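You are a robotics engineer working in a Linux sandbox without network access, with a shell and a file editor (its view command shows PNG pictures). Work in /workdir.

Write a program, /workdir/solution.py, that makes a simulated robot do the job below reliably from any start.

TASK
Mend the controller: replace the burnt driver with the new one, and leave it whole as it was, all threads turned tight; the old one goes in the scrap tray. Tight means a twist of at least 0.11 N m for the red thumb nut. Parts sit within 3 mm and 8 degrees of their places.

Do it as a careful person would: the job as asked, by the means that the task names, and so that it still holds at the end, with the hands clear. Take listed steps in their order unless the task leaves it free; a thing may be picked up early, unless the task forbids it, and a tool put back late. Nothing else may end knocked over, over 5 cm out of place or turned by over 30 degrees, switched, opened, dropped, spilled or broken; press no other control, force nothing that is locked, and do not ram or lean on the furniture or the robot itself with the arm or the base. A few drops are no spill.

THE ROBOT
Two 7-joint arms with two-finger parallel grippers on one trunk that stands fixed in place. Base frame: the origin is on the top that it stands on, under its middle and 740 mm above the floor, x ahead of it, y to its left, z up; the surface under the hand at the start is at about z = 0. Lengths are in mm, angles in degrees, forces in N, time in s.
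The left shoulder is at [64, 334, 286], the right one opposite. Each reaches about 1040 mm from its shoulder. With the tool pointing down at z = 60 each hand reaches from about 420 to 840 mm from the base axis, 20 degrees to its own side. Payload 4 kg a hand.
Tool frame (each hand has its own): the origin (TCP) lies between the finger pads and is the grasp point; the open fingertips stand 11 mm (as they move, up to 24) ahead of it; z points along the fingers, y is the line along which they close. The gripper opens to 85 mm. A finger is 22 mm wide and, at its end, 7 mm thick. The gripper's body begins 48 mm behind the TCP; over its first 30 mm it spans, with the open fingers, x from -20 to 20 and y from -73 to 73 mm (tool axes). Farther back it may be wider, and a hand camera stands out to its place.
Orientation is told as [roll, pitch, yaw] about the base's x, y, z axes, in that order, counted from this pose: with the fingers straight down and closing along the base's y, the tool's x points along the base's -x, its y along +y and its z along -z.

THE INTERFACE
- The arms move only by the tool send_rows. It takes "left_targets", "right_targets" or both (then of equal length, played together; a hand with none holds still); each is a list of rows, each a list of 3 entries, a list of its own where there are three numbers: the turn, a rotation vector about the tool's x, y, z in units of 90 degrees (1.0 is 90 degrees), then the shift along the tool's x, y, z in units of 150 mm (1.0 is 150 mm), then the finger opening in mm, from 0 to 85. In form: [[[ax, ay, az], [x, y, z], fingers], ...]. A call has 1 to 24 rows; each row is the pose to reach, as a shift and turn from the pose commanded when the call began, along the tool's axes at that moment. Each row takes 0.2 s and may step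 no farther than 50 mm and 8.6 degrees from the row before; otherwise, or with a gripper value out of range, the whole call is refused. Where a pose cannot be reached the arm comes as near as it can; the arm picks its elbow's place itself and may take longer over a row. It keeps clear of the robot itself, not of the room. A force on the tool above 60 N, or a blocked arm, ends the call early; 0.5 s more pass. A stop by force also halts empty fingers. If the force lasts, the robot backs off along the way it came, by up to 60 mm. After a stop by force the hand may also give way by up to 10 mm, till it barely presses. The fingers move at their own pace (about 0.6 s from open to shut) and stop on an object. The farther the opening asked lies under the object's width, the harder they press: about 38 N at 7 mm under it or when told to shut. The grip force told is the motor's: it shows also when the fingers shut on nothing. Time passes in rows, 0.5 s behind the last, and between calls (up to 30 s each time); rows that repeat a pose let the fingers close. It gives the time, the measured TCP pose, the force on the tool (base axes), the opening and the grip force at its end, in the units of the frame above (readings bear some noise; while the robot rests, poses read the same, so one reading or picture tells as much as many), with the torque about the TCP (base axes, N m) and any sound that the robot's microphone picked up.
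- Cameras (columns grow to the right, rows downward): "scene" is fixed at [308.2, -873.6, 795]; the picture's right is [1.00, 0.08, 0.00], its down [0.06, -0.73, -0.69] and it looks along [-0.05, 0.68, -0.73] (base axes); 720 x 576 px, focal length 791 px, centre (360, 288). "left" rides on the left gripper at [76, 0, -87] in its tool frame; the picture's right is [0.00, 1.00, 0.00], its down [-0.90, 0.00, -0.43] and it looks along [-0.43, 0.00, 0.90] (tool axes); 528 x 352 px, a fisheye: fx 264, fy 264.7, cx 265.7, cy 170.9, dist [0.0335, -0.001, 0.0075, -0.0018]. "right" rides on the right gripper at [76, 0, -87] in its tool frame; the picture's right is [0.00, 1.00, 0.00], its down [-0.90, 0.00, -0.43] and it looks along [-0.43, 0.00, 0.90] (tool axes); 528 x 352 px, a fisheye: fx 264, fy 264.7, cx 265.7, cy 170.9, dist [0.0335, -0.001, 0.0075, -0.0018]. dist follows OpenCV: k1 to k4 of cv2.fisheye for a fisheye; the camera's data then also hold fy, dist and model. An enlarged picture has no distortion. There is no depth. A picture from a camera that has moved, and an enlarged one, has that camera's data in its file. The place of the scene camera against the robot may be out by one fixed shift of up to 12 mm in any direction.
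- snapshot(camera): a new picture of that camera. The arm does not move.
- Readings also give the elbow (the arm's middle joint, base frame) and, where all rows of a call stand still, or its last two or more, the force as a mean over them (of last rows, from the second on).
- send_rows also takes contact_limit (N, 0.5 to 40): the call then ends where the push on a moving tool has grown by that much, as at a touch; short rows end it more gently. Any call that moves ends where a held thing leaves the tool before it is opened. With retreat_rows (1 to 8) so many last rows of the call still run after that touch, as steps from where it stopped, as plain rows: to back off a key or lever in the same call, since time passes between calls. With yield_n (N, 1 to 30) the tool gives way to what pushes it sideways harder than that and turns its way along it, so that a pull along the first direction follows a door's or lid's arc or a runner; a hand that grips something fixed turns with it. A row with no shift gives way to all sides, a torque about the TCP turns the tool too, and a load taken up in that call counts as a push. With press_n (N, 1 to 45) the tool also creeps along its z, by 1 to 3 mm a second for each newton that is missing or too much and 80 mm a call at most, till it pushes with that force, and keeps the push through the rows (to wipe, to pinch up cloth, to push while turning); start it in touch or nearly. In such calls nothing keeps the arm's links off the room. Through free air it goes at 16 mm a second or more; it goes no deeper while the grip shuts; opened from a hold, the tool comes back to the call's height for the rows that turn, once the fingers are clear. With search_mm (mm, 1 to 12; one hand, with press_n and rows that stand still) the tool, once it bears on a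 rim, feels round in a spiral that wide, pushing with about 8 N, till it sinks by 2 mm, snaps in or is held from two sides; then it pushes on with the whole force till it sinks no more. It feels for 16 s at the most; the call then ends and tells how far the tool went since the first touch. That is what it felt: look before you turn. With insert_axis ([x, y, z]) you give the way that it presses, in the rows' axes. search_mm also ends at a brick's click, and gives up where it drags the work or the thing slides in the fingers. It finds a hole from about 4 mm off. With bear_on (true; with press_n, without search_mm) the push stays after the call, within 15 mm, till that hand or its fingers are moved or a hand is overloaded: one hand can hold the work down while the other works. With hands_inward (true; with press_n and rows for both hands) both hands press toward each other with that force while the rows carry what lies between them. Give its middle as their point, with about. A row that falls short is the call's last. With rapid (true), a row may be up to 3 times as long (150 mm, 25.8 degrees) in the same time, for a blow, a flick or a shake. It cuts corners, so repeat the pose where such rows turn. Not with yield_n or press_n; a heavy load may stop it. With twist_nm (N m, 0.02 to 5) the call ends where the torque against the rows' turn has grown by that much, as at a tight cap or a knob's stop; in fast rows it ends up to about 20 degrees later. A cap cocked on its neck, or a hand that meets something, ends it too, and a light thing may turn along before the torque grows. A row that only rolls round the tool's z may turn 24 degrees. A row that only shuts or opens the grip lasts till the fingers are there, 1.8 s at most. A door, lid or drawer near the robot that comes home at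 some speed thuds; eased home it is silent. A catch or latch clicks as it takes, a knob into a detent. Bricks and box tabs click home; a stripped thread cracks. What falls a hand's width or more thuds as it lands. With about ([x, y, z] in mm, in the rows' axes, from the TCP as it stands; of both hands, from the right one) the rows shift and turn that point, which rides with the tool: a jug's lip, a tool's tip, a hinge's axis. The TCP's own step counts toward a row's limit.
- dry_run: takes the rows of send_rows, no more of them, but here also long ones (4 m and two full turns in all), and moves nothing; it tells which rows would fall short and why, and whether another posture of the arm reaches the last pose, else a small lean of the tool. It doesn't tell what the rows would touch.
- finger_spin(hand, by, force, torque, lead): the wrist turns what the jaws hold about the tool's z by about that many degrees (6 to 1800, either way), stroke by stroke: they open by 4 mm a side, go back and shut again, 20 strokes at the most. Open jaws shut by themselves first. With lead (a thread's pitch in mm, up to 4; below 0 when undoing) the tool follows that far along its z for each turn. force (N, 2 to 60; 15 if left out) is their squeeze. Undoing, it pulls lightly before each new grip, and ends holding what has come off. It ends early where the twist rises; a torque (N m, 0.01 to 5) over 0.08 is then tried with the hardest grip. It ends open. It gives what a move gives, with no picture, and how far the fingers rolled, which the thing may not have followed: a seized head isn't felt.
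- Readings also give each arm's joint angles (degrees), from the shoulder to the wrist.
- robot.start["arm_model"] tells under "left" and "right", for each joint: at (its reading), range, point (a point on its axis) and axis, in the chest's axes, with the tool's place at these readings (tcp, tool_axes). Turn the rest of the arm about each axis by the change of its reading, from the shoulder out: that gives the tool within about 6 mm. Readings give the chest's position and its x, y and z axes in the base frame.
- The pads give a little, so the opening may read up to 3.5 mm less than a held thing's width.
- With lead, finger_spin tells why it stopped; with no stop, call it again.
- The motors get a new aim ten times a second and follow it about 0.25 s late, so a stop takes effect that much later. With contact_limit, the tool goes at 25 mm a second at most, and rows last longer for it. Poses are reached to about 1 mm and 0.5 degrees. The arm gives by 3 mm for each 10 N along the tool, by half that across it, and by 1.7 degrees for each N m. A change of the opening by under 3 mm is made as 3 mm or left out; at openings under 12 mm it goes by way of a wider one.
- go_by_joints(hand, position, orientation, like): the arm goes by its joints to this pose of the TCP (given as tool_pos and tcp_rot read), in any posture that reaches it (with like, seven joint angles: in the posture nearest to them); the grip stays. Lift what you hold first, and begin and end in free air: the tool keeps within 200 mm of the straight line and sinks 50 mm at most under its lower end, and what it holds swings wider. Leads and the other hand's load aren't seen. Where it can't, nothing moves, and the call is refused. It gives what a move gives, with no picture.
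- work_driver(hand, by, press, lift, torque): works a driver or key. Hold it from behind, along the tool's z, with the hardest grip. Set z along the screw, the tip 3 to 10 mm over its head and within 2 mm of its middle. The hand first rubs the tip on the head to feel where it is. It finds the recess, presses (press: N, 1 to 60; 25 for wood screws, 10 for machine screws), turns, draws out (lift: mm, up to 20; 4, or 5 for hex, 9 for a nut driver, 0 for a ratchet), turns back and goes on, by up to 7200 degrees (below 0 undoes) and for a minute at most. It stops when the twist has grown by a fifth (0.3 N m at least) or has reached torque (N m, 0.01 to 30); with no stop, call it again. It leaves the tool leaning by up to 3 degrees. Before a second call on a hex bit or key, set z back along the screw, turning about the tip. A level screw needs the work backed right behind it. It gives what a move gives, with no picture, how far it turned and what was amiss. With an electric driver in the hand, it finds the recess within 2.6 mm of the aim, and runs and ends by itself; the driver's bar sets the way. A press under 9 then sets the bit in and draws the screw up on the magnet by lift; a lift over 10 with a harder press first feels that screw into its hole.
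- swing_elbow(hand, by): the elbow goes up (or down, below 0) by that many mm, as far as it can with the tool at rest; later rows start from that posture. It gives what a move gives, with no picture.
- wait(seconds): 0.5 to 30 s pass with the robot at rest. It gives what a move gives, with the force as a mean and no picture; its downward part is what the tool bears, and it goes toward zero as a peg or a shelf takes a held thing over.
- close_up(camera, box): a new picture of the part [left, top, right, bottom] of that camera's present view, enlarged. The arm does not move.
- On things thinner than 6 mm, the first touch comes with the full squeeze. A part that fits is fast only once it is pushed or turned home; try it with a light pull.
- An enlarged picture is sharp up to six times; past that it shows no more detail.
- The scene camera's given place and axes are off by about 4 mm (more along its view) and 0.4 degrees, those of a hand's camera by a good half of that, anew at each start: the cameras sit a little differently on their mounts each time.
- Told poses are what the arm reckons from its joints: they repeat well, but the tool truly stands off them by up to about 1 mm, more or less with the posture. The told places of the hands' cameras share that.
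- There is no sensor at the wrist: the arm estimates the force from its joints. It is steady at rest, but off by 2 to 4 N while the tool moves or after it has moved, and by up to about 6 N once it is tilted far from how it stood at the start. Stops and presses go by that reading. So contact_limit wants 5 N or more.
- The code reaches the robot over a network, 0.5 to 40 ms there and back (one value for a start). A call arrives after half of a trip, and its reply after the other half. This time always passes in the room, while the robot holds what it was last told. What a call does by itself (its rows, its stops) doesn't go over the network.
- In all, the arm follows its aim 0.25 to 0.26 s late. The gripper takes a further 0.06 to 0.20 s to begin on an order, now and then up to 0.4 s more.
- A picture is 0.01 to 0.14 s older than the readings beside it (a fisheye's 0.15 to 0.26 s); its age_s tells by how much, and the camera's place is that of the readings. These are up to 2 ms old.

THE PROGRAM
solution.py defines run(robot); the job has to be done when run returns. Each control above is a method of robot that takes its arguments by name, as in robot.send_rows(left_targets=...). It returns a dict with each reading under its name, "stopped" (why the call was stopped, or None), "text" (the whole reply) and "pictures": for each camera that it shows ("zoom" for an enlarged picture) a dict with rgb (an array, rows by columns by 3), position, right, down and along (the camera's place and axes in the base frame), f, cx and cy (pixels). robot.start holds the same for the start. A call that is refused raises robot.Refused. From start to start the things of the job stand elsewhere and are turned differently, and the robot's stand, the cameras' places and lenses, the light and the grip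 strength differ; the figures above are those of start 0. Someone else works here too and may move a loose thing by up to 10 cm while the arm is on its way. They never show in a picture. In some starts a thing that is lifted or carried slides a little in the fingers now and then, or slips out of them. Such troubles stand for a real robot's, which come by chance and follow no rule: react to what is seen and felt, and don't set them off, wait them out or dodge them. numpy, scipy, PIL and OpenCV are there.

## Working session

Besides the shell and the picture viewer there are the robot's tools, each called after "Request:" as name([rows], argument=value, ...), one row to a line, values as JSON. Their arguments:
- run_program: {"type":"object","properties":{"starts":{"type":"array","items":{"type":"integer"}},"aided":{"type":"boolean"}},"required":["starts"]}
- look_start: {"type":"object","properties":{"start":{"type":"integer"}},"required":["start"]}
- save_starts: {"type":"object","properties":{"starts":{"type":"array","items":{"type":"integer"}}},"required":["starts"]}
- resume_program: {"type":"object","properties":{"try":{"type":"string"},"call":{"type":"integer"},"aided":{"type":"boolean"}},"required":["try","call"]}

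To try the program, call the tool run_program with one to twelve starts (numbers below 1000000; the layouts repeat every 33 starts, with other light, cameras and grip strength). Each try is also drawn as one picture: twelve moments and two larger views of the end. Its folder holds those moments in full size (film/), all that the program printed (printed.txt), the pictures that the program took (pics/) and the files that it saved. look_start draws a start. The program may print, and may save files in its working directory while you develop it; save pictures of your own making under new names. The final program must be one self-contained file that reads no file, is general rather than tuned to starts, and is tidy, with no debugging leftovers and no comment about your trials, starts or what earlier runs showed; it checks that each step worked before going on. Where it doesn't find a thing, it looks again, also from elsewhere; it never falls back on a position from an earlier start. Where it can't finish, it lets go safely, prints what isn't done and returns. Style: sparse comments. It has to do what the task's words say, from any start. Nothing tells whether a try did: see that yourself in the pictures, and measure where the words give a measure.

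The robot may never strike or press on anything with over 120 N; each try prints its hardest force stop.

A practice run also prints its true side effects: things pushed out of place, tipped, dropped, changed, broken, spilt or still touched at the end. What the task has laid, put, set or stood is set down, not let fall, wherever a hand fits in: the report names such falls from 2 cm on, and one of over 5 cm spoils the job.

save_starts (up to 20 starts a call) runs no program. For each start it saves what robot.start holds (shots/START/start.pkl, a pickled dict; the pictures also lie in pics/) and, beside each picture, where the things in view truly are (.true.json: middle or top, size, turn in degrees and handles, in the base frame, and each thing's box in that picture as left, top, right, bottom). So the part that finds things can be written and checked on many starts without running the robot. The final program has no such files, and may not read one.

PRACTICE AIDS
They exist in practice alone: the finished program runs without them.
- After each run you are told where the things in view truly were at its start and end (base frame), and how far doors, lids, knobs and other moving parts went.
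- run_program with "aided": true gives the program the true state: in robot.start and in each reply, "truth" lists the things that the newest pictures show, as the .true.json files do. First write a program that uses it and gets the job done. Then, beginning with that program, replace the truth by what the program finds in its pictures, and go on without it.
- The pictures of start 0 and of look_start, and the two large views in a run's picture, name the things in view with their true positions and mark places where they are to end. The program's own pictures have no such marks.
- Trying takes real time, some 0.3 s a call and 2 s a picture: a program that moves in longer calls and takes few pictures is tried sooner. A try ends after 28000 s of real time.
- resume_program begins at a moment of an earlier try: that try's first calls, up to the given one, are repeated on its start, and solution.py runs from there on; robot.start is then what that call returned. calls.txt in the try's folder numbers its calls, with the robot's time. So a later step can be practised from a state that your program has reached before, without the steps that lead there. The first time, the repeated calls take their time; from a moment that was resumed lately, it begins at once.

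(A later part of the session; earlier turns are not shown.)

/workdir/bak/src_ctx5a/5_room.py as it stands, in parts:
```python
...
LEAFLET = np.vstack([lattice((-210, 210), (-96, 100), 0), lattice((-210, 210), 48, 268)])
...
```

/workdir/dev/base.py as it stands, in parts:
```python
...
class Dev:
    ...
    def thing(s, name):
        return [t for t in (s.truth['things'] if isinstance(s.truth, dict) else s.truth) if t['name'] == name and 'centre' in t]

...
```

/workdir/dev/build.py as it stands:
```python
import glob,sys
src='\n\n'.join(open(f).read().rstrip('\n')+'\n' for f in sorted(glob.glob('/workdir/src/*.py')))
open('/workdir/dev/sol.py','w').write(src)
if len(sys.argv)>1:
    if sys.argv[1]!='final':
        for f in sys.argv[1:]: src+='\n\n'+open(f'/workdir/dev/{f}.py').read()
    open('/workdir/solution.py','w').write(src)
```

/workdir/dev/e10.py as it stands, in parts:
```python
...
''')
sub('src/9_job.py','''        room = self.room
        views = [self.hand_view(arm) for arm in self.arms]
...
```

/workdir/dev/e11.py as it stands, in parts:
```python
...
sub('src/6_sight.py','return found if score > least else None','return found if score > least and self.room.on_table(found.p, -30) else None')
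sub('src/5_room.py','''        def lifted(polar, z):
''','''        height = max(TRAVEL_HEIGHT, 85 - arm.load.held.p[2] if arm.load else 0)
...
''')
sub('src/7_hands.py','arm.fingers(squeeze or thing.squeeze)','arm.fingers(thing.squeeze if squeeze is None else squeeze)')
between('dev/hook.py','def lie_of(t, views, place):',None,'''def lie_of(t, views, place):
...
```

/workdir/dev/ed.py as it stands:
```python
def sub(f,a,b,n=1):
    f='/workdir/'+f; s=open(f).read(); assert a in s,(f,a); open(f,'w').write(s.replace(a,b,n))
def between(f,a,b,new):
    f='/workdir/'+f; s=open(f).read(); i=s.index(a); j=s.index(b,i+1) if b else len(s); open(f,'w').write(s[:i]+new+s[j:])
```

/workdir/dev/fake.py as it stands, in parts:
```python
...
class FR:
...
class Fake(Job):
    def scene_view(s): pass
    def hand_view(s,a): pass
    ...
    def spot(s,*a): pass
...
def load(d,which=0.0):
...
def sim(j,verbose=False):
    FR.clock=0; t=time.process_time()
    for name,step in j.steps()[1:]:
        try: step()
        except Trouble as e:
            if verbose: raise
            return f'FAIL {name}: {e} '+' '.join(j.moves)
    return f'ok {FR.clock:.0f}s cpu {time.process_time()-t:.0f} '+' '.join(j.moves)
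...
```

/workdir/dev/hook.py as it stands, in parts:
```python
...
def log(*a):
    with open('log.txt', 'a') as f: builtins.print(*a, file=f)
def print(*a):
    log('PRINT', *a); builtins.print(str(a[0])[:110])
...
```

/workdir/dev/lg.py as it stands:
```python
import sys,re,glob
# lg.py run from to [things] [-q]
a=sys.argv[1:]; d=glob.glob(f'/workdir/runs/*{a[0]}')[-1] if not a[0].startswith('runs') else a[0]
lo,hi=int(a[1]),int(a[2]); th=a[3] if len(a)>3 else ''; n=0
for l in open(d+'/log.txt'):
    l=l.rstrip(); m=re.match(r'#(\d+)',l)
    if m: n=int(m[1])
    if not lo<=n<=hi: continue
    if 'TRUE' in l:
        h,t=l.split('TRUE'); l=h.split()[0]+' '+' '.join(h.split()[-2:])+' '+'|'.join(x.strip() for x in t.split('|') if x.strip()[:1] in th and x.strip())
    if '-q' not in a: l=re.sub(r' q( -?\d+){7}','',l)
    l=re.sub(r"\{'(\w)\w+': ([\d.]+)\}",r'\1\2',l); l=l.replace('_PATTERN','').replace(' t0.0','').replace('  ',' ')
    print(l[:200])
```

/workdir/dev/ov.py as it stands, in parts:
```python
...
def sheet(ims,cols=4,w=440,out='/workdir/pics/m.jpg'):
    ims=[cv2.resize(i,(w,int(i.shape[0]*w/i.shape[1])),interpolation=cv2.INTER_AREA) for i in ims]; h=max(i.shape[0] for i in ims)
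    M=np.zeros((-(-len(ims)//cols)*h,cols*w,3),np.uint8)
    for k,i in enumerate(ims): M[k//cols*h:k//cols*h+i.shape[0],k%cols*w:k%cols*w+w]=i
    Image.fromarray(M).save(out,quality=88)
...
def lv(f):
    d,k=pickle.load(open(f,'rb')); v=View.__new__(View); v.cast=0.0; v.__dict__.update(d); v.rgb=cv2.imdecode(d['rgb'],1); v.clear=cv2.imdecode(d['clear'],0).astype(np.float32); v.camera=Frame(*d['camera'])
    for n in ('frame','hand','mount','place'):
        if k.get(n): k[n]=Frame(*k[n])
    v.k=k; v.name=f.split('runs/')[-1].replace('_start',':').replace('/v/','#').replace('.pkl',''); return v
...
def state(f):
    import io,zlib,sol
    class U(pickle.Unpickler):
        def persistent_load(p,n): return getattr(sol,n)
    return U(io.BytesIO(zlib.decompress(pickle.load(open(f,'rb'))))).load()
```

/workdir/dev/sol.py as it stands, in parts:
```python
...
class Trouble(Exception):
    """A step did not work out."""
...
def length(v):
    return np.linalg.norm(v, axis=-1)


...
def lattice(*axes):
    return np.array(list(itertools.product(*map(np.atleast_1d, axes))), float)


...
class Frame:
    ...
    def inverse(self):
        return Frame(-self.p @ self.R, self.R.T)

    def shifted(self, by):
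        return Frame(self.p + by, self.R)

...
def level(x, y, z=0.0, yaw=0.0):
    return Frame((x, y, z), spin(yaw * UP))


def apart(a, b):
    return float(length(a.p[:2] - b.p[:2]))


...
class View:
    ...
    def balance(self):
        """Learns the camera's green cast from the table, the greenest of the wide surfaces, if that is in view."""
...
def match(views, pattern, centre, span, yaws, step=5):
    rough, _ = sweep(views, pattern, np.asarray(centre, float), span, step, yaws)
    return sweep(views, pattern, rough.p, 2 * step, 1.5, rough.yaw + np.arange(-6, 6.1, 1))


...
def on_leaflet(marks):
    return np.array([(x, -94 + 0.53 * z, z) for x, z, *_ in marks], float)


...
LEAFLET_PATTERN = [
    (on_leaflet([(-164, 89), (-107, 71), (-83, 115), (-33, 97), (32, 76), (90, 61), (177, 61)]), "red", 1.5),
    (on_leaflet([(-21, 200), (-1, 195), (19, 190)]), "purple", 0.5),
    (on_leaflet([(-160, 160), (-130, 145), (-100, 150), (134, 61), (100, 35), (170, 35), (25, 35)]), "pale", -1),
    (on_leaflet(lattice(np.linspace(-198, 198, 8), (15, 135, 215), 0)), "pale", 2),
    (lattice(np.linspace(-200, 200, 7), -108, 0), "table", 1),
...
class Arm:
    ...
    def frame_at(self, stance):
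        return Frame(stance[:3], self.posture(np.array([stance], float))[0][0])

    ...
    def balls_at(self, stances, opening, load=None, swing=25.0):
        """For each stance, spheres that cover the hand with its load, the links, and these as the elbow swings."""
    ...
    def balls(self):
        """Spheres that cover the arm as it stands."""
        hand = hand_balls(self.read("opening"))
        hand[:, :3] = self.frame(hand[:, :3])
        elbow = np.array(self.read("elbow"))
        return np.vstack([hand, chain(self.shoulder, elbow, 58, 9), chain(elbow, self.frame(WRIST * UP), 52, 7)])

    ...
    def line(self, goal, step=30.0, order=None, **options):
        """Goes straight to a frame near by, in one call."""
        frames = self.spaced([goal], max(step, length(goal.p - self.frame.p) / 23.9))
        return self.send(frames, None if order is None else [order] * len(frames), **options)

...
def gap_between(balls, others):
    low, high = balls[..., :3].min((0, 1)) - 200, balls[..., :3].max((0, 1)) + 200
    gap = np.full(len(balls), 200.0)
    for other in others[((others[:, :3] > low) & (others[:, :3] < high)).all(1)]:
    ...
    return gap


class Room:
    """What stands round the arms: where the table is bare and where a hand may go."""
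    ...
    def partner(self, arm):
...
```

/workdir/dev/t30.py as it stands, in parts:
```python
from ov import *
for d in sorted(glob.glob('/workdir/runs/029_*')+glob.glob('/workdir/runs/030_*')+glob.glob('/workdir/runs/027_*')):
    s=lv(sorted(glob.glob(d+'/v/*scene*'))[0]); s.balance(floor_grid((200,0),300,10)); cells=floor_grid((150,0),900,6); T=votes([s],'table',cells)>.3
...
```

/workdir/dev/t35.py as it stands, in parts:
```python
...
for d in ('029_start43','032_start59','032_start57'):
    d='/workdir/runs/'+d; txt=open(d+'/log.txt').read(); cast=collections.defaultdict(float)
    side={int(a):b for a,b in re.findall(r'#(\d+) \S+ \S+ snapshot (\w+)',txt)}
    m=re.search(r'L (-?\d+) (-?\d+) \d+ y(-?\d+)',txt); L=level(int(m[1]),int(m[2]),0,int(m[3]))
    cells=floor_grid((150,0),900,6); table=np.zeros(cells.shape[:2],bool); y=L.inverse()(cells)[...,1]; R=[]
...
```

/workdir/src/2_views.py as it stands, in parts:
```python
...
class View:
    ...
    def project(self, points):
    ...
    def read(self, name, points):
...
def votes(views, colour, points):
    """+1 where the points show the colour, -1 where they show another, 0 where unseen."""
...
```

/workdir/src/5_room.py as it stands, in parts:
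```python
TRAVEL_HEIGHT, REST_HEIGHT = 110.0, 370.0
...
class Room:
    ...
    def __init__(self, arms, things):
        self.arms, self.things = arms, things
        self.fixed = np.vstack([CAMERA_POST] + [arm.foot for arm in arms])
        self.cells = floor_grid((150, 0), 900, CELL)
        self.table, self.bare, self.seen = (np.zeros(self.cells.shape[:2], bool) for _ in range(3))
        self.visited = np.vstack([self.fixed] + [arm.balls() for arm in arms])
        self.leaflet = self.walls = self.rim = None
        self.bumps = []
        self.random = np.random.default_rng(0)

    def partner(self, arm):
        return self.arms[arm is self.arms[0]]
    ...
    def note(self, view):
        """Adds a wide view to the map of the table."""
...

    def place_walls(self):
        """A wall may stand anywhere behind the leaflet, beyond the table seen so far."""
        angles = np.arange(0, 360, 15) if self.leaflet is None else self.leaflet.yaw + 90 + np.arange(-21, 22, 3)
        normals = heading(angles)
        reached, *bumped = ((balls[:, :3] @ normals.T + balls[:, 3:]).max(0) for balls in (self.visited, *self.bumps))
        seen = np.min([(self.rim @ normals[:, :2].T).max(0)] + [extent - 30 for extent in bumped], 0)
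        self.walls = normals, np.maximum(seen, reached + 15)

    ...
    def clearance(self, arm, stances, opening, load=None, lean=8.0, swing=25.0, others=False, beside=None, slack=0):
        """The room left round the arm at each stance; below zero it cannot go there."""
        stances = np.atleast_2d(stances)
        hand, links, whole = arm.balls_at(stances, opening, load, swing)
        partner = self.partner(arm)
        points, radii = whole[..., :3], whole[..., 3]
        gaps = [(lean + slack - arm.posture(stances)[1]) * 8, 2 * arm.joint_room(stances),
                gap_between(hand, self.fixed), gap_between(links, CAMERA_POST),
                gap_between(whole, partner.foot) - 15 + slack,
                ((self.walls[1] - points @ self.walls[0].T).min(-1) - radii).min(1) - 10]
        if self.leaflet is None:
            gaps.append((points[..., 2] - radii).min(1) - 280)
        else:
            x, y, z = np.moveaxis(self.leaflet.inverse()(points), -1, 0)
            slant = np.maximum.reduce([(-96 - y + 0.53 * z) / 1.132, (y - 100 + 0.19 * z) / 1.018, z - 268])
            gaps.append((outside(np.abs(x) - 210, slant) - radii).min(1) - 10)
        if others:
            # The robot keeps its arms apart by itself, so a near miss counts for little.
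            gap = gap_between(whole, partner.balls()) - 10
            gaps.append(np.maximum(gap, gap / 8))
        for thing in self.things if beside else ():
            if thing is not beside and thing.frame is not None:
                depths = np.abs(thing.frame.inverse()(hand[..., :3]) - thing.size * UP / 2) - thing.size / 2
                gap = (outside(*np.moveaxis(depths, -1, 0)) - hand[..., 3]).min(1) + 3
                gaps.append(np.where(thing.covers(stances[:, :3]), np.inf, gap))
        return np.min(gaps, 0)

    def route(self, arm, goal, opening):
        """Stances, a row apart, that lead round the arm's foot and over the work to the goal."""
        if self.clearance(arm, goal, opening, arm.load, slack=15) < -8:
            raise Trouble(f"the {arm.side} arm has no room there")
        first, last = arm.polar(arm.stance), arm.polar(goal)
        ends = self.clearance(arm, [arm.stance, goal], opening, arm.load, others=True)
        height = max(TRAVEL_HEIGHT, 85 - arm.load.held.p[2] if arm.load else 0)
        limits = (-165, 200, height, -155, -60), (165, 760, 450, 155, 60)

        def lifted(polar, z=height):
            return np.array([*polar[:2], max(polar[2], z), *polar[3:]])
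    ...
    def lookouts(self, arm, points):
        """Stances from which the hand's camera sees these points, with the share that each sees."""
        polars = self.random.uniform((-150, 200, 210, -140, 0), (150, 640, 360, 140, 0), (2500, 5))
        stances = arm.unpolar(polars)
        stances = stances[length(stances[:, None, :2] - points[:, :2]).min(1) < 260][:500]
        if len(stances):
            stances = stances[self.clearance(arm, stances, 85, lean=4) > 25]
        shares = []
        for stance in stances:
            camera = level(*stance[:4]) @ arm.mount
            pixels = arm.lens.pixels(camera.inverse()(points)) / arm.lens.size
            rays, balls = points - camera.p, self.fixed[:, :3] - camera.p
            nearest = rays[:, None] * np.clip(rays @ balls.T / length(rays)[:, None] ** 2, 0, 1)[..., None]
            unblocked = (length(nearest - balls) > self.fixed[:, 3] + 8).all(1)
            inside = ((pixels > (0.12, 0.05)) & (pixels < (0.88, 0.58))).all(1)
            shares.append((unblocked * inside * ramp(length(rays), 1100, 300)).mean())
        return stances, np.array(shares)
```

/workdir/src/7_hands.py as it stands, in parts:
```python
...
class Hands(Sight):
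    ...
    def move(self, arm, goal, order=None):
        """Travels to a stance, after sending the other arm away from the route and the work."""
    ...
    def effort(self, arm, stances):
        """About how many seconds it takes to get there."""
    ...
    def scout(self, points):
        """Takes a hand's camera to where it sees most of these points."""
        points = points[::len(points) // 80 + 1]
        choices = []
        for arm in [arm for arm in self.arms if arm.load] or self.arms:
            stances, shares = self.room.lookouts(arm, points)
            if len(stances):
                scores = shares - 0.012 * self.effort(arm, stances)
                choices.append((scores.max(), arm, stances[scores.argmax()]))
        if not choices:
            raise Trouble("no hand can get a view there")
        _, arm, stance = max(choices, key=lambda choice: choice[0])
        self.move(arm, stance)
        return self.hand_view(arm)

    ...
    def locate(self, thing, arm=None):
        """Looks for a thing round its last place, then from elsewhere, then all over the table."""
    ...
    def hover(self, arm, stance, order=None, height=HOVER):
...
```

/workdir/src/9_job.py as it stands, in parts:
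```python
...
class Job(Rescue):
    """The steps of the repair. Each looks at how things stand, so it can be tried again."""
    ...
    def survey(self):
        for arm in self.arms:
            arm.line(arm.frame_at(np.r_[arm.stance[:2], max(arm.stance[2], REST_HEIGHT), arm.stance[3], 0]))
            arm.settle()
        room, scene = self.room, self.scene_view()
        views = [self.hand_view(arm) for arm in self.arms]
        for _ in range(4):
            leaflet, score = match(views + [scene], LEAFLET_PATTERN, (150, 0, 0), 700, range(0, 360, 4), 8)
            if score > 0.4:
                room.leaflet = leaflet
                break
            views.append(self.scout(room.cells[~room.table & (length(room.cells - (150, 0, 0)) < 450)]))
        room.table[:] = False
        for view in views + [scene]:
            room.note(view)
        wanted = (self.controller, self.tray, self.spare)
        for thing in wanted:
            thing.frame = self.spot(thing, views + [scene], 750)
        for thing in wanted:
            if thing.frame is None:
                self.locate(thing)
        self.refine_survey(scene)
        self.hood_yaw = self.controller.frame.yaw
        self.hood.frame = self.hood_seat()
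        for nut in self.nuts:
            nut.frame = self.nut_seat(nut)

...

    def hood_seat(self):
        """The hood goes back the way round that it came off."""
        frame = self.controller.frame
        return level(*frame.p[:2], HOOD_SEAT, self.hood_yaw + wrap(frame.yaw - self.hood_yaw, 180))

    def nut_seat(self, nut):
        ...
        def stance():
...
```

```bash
cd /workdir; python3 dev/lg.py 034_start69 22 400 L | awk '/ L 37/{k=$5" "$6; if(k!=p)print; p=k; next} /LEAFLET|=====/{print}' | head -20; cat > dev/t37.py <<'E'
from fake import *
G=[]
old=Room.route
def route(r,arm,goal,opening):
    p=old(r,arm,goal,opening); hand,links,whole=arm.balls_at(p,opening,arm.load); pb=r.partner(arm).balls()
    G.append((gap_between(np.concatenate([hand,links],1),pb).min(),gap_between(whole,pb).min())); return p
Room.route=route
for d in sys.argv[1:]:
    G.clear(); s=sim(load(d)); g=np.array(G)
    if g[:,1].min()<10: print(d,s[:8],g.min(0).round(),flush=True)
E
cd dev; (python3 t37.py $(cat A.txt) & python3 t37.py $(cat B.txt); wait); python3 ov.py 3 520 034:69:000[345]_ 034:69:001[678]_
```

```text
#24 snapshot left L 371 -123 133 y-46 t0
  match LEAFLET 790.0 -669.0 0.0 y-135.0 0.18
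  match LEAFLET 790.0 -669.0 0.0 y-135.0 0.18
  match LEAFLET 372.5 -124.5 0.0 y-46.0 0.44
  match LEAFLET 375.5 -78.5 0.0 y-46.0 0.41
===== take off the first thumb nut
===== take off the second thumb nut
#76 close_up left L 371 -122 133 y-46 t0
===== take off the hood
===== find the burnt driver
===== put the burnt driver in the scrap tray
===== fit the new driver
===== put the hood back
===== tighten the second thumb nut
===== tighten the first thumb nut
#311 close_up left L 372 -121 133 y-46 t0
===== slide the controller back
===== take the hands away
023_start19 ok 407s  [  9. -13.]
```

View /workdir/pics/m.jpg

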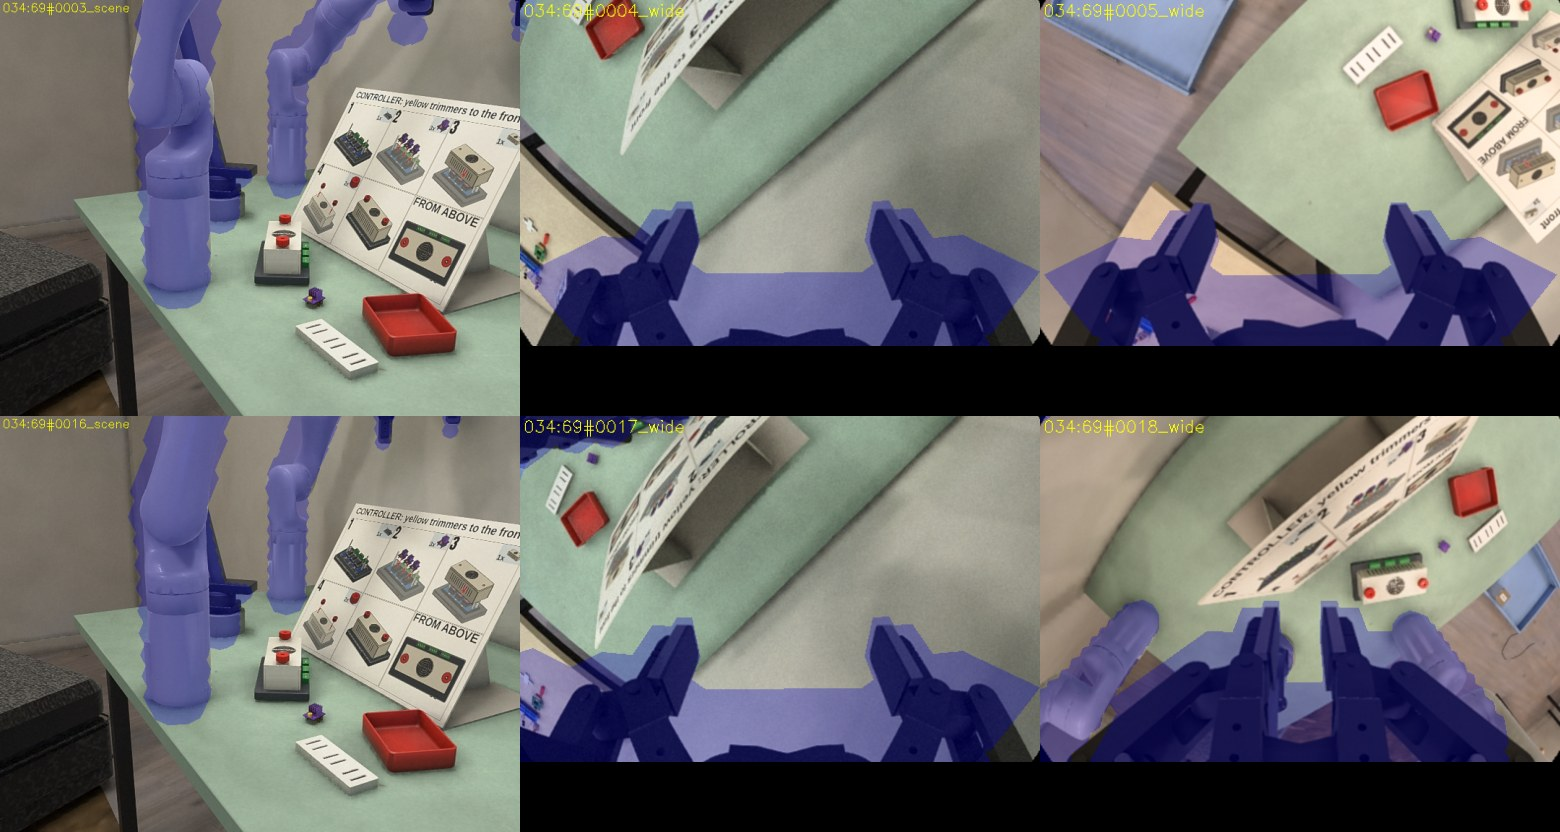

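```bash
cd /workdir/dev; sed -n '/^def sweep/,$p' ../src/2_views.py; cat > t38.py <<'E'
from ov import *
import re
ims=[]
for d in sorted(glob.glob('/workdir/runs/03[24]_*')+glob.glob('/workdir/runs/029_*')):
    txt=open(d+'/log.txt').read(); m=re.search(r'L (-?\d+) (-?\d+) \d+ y(-?\d+)',txt); L=level(int(m[1]),int(m[2]),0,int(m[3]))
    ms=re.findall(r'match LEAFLET_PATTERN (\S+) (\S+) \S+ y(\S+) \S+ (\S+)',txt)
    print(d[-11:].replace('_start',':'),*['[%.0f %.0f %s]'%(*L.inverse()((float(a),float(b),0))[:2],s[1:]) for a,b,c,s in ms],end='; ')
    if d.endswith('034_start69'):
        for f in [f for f in sorted(glob.glob(d+'/v/*')) if 'wide' in f or 'scene' in f][:12]:
            v=lv(f); k=f.split('/')[-1][:4]
            if k in ('0003','0005') or int(k)>30 and len(ims)<3:
                im=cv2.resize(v.rgb,None,fx=2,fy=2)
                for (P,c,w),col in zip(LEAFLET_PATTERN,((255,0,0),(255,0,255),(0,255,255),(0,0,255),(0,255,0))):
                    for u in v.project(L(P)): cv2.circle(im,(int(u[0]*2),int(u[1]*2)),5,col,1)
                cv2.putText(im,k+str([round(float(votes([v],c,L(P)).mean()),2) for P,c,w in LEAFLET_PATTERN]),(5,40),0,1.2,(255,255,0),2)
                ims.append(im)
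sheet(ims[:2],2,800)
E
python3 t38.py
```

```text
def sweep(views, pattern, centre, span, step, yaws):
    """Tries a pattern of coloured points at every place and yaw; gives the best with its score."""
    pad = int(max(length(points[:, :2]).max() for points, _, _ in pattern) / step) + 2
    n = 2 * round(span / step) + 1
    layers = {}
    for points, colour, _ in pattern:
        for z in set(points[:, 2]):
            if (colour, z) not in layers:
                grid = floor_grid(centre, (n // 2 + pad) * step, step, centre[2] + z)
                layers[colour, z] = votes(views, colour, grid)
    whole = sum(abs(weight) for _, _, weight in pattern)
    best = (None, -2.0)
    for yaw in yaws:
        score = np.zeros((n, n), np.float32)
        turn = spin(yaw * UP).T / step
        for points, colour, weight in pattern:
            cells = np.rint(points @ turn).astype(int) + pad
            part = sum(layers[colour, z][i:i + n, j:j + n] for (i, j, _), z in zip(cells, points[:, 2]))
            score += part * (weight / len(points) / whole)
        i, j = np.unravel_index(cv2.GaussianBlur(score, (0, 0), 0.7).argmax(), score.shape)
        if score[i, j] > best[1]:
            place = centre + step * np.array([i - n // 2, j - n // 2, 0])
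            best = (level(*place, yaw), float(score[i, j]))
    return best


def match(views, pattern, centre, span, yaws, step=5):
    rough, _ = sweep(views, pattern, np.asarray(centre, float), span, step, yaws)
    return sweep(views, pattern, rough.p, 2 * step, 1.5, rough.yaw + np.arange(-6, 6.1, 1))


def edge_probes(view, parts, frame):
    """Points along the outlines of convex parts: place in the part, pixel, outward normal, part."""
    found = []
    hulls = [view.outline(frame(points)) for points, _ in parts]
    for k, (points, colour) in enumerate(parts):
        if colour is None:
            continue
        ring = points[cv2.convexHull(view.project(frame(points)).astype(np.float32), returnPoints=False)[:, 0]]
        for a, b in zip(ring, np.roll(ring, -1, 0)):
            ends = view.project(frame([a, b]))
            n = int(np.clip(length(ends[1] - ends[0]) / 7, 1, 24))
            local = a + (b - a) * ((np.arange(n) + 1) / (n + 1))[:, None]
            pixel = view.project(frame(local))
            along = view.project(frame(local + (b - a) * 0.01)) - pixel
            normal = along[:, ::-1] * (1, -1) / (length(along)[:, None] + 1e-12)
            for row in zip(local, pixel, normal):
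                outside = tuple(row[1] + row[2])
                covers = (hull for m, hull in enumerate(hulls) if m < k or m > k and parts[m][1] == colour)
                if all(cv2.pointPolygonTest(hull, outside, False) < 0 for hull in covers):
                    found.append((*row, k))
    return [np.array(column) for column in zip(*found)]


def edge_offsets(view, colour, pixel, normal, reach):
    """How far out along each normal the colour ends; NaN where it shows no end, and whether in view."""
    steps = np.arange(-np.ceil(reach) - 2, np.ceil(reach) + 2.1, 0.5)
    line = pixel[:, None] + normal[:, None] * steps[:, None]
    values = sample(view.colour(colour), line)
    clear = sample(view.clear, line) > 0.99
    fall = (values[:, :-8] - values[:, 8:]) * (clear[:, :-8] & clear[:, 8:])
    fall = np.abs(fall) if colour == "any" else fall
    steps = steps[4:-4]
    peak = (np.minimum(fall, 0.6 + 0.2 * fall) * (1 - 0.3 * np.abs(steps) / steps[-1])).argmax(1)
    near = np.maximum(fall, 0) ** 3 * (np.abs(steps - steps[peak, None]) <= 2.5)
    offset = (near * steps).sum(1) / (near.sum(1) + 1e-12)
    return np.where(fall.max(1) > 0.25, offset, np.nan), clear[:, len(clear[0]) // 2]


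def fit(view, parts, guess, freedom, reaches=(4, 2.5, 1.5, 0.8, 0.6)):
    """Pulls a model's outlines onto the picture's edges; gives its frame and the share of them that agree.

    Parts are convex, listed from front to back. Freedom is how far the guess may be
    off along and about the base's axes; reaches are the search ranges, round by round.
    """
    frame, moved, share = guess, np.zeros(6), 0.0
    freedom = np.asarray(freedom, float)
    if freedom.ndim == 1:
        freedom = np.diag(freedom)
    scale = view.scale(guess.p)
    for reach in reaches:
        reach = max(reach * scale, 2.0)
        probes = edge_probes(view, parts, frame)
        if not probes:
            return frame, 0.0
        local, pixel, normal, index = probes
        offset, seen = np.zeros(len(local)), np.zeros(len(local), bool)
        for k in set(index):
            own = index == k
            offset[own], seen[own] = edge_offsets(view, parts[k][1], pixel[own], normal[own], reach)
        good = seen & np.isfinite(offset)
        if good.sum() < 8:
            return frame, 0.0
        world, pixel, normal, offset = frame(local[good]), pixel[good], normal[good], offset[good]
        slope = np.stack([((view.project(world + 0.01 * e) - pixel) * normal).sum(1) * 100 for e in np.eye(3)], 1)
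        slope = np.hstack([slope, np.radians(np.cross(world - frame.p, slope))]) @ freedom
        noise, step = max(0.4 * scale, 1.5), np.zeros(6)
        for width in (1.0, 0.6, 0.4, 0.3):
            weight = 1 / (1 + ((offset - slope @ step) / (width * reach)) ** 2) ** 2 / noise ** 2
            step = np.linalg.solve((slope.T * weight) @ slope + np.eye(6), (slope.T * weight) @ offset - moved)
        moved += step
        change = freedom @ step
        frame = Frame(frame.p + change[:3], spin(change[3:]) @ frame.R)
        agree = np.abs(offset - slope @ step) < max(0.6 * scale, 1.3)
        share = agree.sum() / max(seen.sum(), 0.3 * len(seen))
    return frame, float(share)


def best_fit(view, thing, guesses, *options, enough=0.93):
    """Fits a thing from one guess after another; gives the best frame and its share."""
    best = (None, 0.0)
    for guess in guesses:
        result = fit(view, thing.parts_in(view, guess), guess, *options)
        best = max(best, result, key=lambda one: one[1])
        if best[1] > enough:
            break
    return best


def round_about(frame, distance):
    return [frame] + [frame.shifted(distance * heading(angle)) for angle in range(0, 360, 60)]
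/029:1 [20 16 .68] [7 3 .68]; 029:13 [-2 -1 .61] [-0 4 .91]; 029:35 [13 5 .53] [12 4 .95]; 029:36 [-7 3 .51] [2 1 .78]; 029:37 [4 -1 .47] [-1 6 .60]; 029:40 [16 17 .77] [9 10 .75]; 029:41 [3 2 .71] [2 3 .68]; 029:42 [-1 -2 .58] [-0 2 .95]; 029:43 [-12 4 .71] [-4 5 .72]; 029:44 [0 1 .81] [5 8 .74]; 029:45 [2 -1 .55] [0 2 .72]; 029:47 [2 -2 .55] [2 -2 .85]; 032:48 [-1 0 .66] [3 1 .71]; 032:49 [-16 4 .56] [2 1 .82]; 032:50 [4 -1 .93] [4 -1 .99]; 032:51 [1 -3 .67] [3 1 .91]; 032:52 [1 2 .67] [9 6 .91]; 032:54 [-1 0 .48] [0 -3 .98]; 032:55 [0 -2 .54] [-2 4 .93]; 032:56 [0 14 .37] [3 -0 .41] [4 3 .87]; 032:57 [6 -1 .64] [5 -0 .78]; 032:58 [4 0 .84] [0 -1 .95]; 032:59 [-16 4 .83] [3 3 .84]; 032:60 [1 -5 .68] [4 -5 .92]; 034:66 [10 12 .74] [6 -3 .98]; 034:67 [0 -4 .85] [-2 1 .85]; 034:68 [3 -1 .57] [4 -4 .91]; 034:69 [-29 32 .34] [-219 -351 .20] [684 -78 .18] [684 -78 .18] [2 0 .44] [-29 34 .41]; 034:70 [4 1 .71] [4 1 .76]; 034:71 [5 1 .49] [2 1 .85]; 034:73 [-2 18 .68] [3 4 .73]; 034:74 [-5 0 .58] [2 6 .57]; 034:75 [6 1 .51] [2 -3 .68]; 034:76 [-5 2 .70] [1 6 .76]; 034:84 [-2 -3 .75] [3 -2 .92]; 034:89 [2 10 .48] [6 0 .92]; 
```

View /workdir/pics/m.jpg

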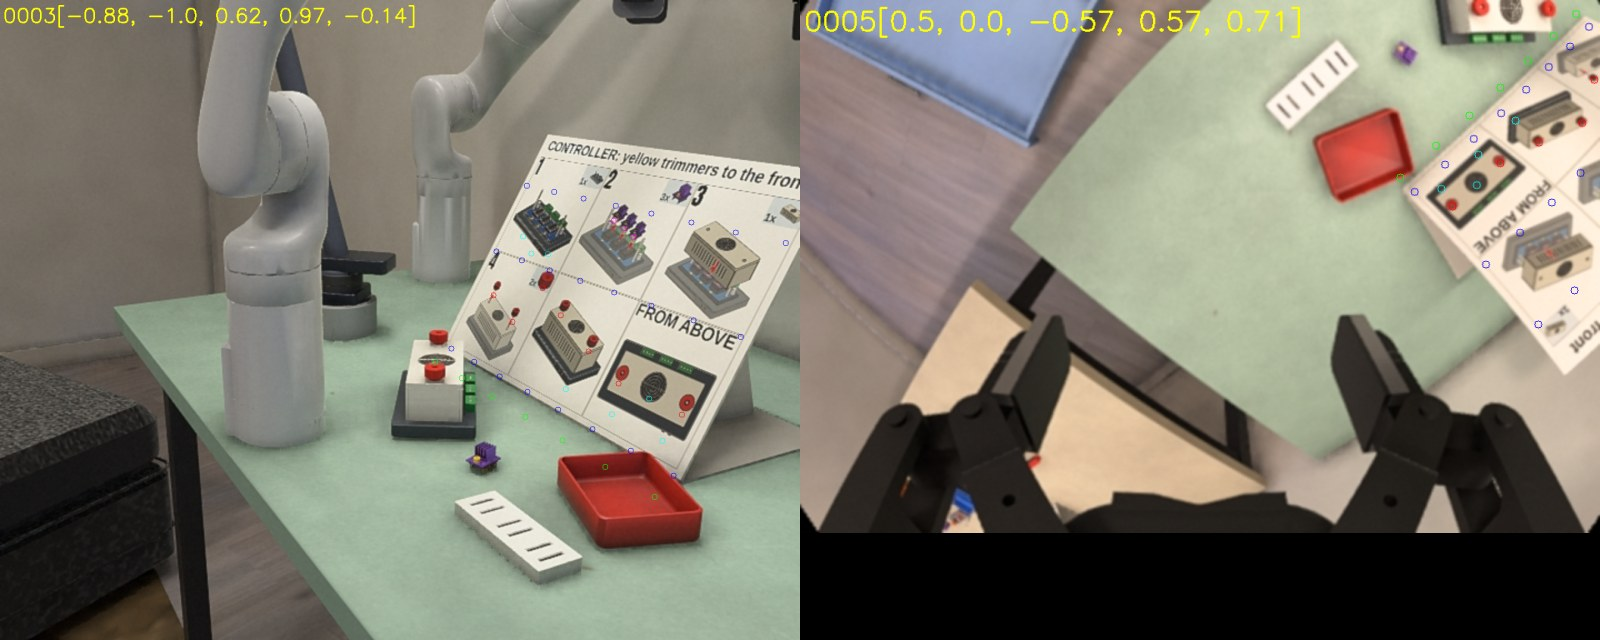

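```bash
cd /workdir; python3 - <<'E'
import sys; sys.path.insert(0,'dev')
from ed import *
between('src/9_job.py','        room, scene = self.room, self.scene_view()','    def hood_seat(self):','''        room, controller, scene = self.room, self.controller, self.scene_view()
        views = [self.hand_view(arm) for arm in self.arms] + [scene]
        self.find_leaflet(views)
        self.find(controller, views)
        views.insert(0, self.scout(controller.frame(lattice((-110, 0, 110), (-110, 0, 110), 0))))
        self.align_scene(scene, views[0])
        self.measure_leaflet(views)
        room.map_anew(views)
        self.find(self.tray, views)
        self.find(self.spare, views)
        self.hood_yaw = controller.frame.yaw
        self.hood.frame = self.hood_seat()
        for nut in self.nuts:
            nut.frame = self.nut_seat(nut)

    def find(self, thing, views):
        thing.frame = self.spot(thing, views, 750) or self.spot(thing, views[-1:], 750)
        if thing.frame is None:
            self.locate(thing)

    def find_leaflet(self, views):
        """A view from behind speaks against the leaflet, so each view is also tried alone."""
        room = self.room
        for _ in range(4):
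            for some in [views] + [[view] for view in views]:
                leaflet, score = match(some, LEAFLET_PATTERN, (150, 0, 0), 700, range(0, 360, 4), 8)
                if score > 0.4:
                    room.leaflet = leaflet
                    return room.map_anew(views)
            views.insert(0, self.scout(room.cells[~room.table & (length(room.cells - (150, 0, 0)) < 450)]))
        raise Trouble("the leaflet is nowhere to be seen")

    def measure_leaflet(self, views):
        room, yaws = self.room, self.room.leaflet.yaw + np.arange(-4, 5, 2)
        for _ in range(3):
            leaflet, score = match(views[:1], LEAFLET_PATTERN, room.leaflet.p, 60, yaws)
            if score > 0.4:
                break
            views.insert(0, self.scout(room.leaflet(on_leaflet(lattice((-180, -60, 60, 180), (-150, 20, 120))))))
        else:
            leaflet, _ = match(views, LEAFLET_PATTERN, room.leaflet.p, 60, yaws)
        room.leaflet, room.lowest = leaflet, -np.inf

    def align_scene(self, scene, view):
        """A hand's camera is better placed than the scene's, and tells how far that one is out across its view."""
        near, far = (self.spot(self.controller, [one], 70) for one in (view, scene))
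        self.controller.frame = near or self.controller.frame
        if near and far:
            ray, shift = near.p - scene.camera.p, near.p - far.p
            shift -= ray * (ray @ shift) / (ray @ ray)
            if length(shift) < 25:
                self.scene_shift += shift
                scene.camera = scene.camera.shifted(shift)

''')
sub('src/5_room.py','''        self.bumps = []
''','''        self.bumps = []
        # Until the leaflet is measured, the arms stay above its top.
        self.lowest = 280
''')
sub('src/5_room.py','''        if self.leaflet is None:
            gaps.append((points[..., 2] - radii).min(1) - 280)
        else:
''','''        if self.leaflet:
''')
sub('src/5_room.py','''                gap_between(whole, partner.foot) - 15 + slack,
''','''                gap_between(whole, partner.foot) - 15 + slack, (points[..., 2] - radii).min(1) - self.lowest,
''')
sub('src/5_room.py','''            # The robot keeps its arms apart by itself, so a near miss counts for little.
            gap = gap_between(whole, partner.balls()) - 10
            gaps.append(np.maximum(gap, gap / 8))
''','''            # The robot keeps its elbows clear by itself, so their near misses count for little.
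            gap = gap_between(whole, partner.balls()) - 10
            gaps += [np.maximum(gap, gap / 4), gap_between(hand, partner.balls()) - 10]
''')
sub('src/5_room.py','''        if self.clearance(arm, goal, opening, arm.load, slack=15) < -8:''','''        if self.clearance(arm, goal, opening, arm.load, others=True, slack=15) < -8:''')
sub('src/5_room.py','''    def place_walls(self):''','''    def map_anew(self, views):
        self.table[:] = False
        for view in views:
            self.note(view)

    def place_walls(self):''')
sub('src/5_room.py','''(-150, 200, 210, -140, 0), (150, 640, 360, 140, 0), (2500, 5))''','''(-150, 200, max(210, self.lowest + 32), -140, 0), (150, 640, 360, 140, 0), (2500, 5))''')
sub('src/7_hands.py','''                scores = shares - 0.012 * self.effort(arm, stances)
''','''                crowded = self.room.clearance(arm, stances, 85, others=True) < 10
                scores = shares - 0.012 * self.effort(arm, stances) - 0.25 * crowded * (1 + len(arm.failed))
''')
sub('src/7_hands.py','''        self.move(arm, stance)
        return self.hand_view(arm)''','''        self.hover(arm, stance, height=0)
        return self.hand_view(arm)''')
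E
python3 dev/build.py hook; cd dev; cat > t39.py <<'E'
"""first views -> leaflet + controller, then plan the scouting move offline"""
from fake import *
import re
seen=set()
for d in sorted(glob.glob('/workdir/runs/0[23]*_*'))[::-1]:
    n=int(d.split('start')[1]); fs=sorted(glob.glob(d+'/v/000*_scene.pkl'))[:1]+sorted(glob.glob(d+'/v/000*_wide.pkl'))[:2]
    if n in seen or len(fs)<3 or n%2!=int(sys.argv[1]): continue
    seen.add(n); txt=open(d+'/log.txt').read()
    T={k:level(int(m[1]),int(m[2]),0,int(m[3])) for k in 'LC' for m in [re.search(k+r' (-?\d+) (-?\d+) \d+ y(-?\d+)',txt)]}
    FR.start=pickle.load(open(f'/workdir/shots/{n%33}/start.pkl','rb')); j=Fake(FR); j.moves=[]; o=state(d+'/state_0.pkl')
    for a,b in zip(j.arms,o.arms): a.frame,a.reply=b.frame,b.reply
    j.room.visited=o.room.visited
    for arm in j.arms: arm.line(arm.frame_at(np.r_[arm.stance[:2], max(arm.stance[2], REST_HEIGHT), arm.stance[3], 0]))
    V=[lv(f) for f in fs]
    for v in V: v.cast=0.;v.colours=None;v.balance(); j.room.note(v)
    V=V[1:]+V[:1]; j.hand_view=lambda a: 1/0; t=time.process_time()
    try: j.find_leaflet(V)
    except ZeroDivisionError: print(n,'NO LEAFLET'); continue
    e=T['L'].inverse()@j.room.leaflet; c=Job.spot(j,j.controller,V,750) or Job.spot(j,j.controller,V[-1:],750)
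    j.controller.frame=c or T['C']; j.hand_view=lambda a: a; FR.clock=0
    try: a=j.scout(j.controller.frame(lattice((-110, 0, 110), (-110, 0, 110), 0))); r='%s%.0f'%(a.side[0],FR.clock)
    except Trouble as x: r=str(x)
    print(f"{n}: L{length(e.p):.0f}/{e.yaw:.0f} C{c and round(apart(c,T['C']))} {r}",end='; ',flush=True)
E
(python3 t39.py 0 > /tmp/a & python3 t39.py 1 > /tmp/b; wait; cat /tmp/a /tmp/b)
```

```text
84: L4/1 C3 l5; 76: L5/1 C6 l4; 74: L5/-1 C8 l7; 70: L4/-1 C6 l5; 68: L4/-1 C2 l2; 66: L16/-1 C12 r7; 60: L5/-1 C4 r3; 58: L4/0 C4 r2; 56: L4/1 C16 l3; 54: L1/-1 C5 l2; 52: L2/-2 C4 r3; 50: L4/-0 C2 r2; 48: L1/-0 C5 r16; 44: L2/1 C2 l2; 28: L4/-0 C5 l4; 2: L5/-1 C5 l2; 8: L9/0 C7 r3; 24: L4/-2 C4 l2; 42: L2/-0 C2 l3; 40: L23/-1 C12 l6; 36: L8/-0 C10 r5; 4: L5/-1 C7 l8; 32: L2/-0 C4 r5; 22: L9/-1 C7 l10; 18: L4/0 C19 l2; 16: L1/1 C1 l2; 0: L1/-1 C7 l3; 30: L12/-0 C11 l6; 26: L15/-1 C9 r2; 14: L3/-1 C9 r3; 12: L5/-1 C10 r4; 10: L3/-1 C2 l3; 89: L10/-2 C11 l2; 75: L6/-1 C5 r4; 73: L18/-1 C15 l6; 71: L5/-0 C17 l4; 69: L3/-0 C36 r6; 67: L4/0 C7 l7; 59: L17/-1 C17 r3; 57: L6/-1 C4 l4; 55: L2/-1 C11 l2; 51: L3/1 C4 l4; 49: L16/1 C5 l3; 19: L7/-1 C5 r2; 15: L2/1 C3 r15; 13: L2/-1 C2 r3; 47: L3/-1 C11 r4; 45: L3/-1 C5 r4; 43: L13/0 C9 l3; 41: L3/0 C3 r4; 37: L4/-1 C24 r3; 35: L13/-1 C2 l2; 1: L26/-1 C16 l2; 5: L3/-1 C2 l3; 29: L5/-1 C8 l2; 31: L5/-1 C4 l2; 25: L3/0 C3 r2; 17: L3/-0 C3 r4; 3: L1/-1 C3 r11; 23: L4/-1 C7 l4; 9: L4/-1 C3 l1; 21: L4/0 C7 l2; 11: L5/-0 C11 l2; 7: L3/0 C2 l8; 27: L5/-0 C4 r3; 
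```

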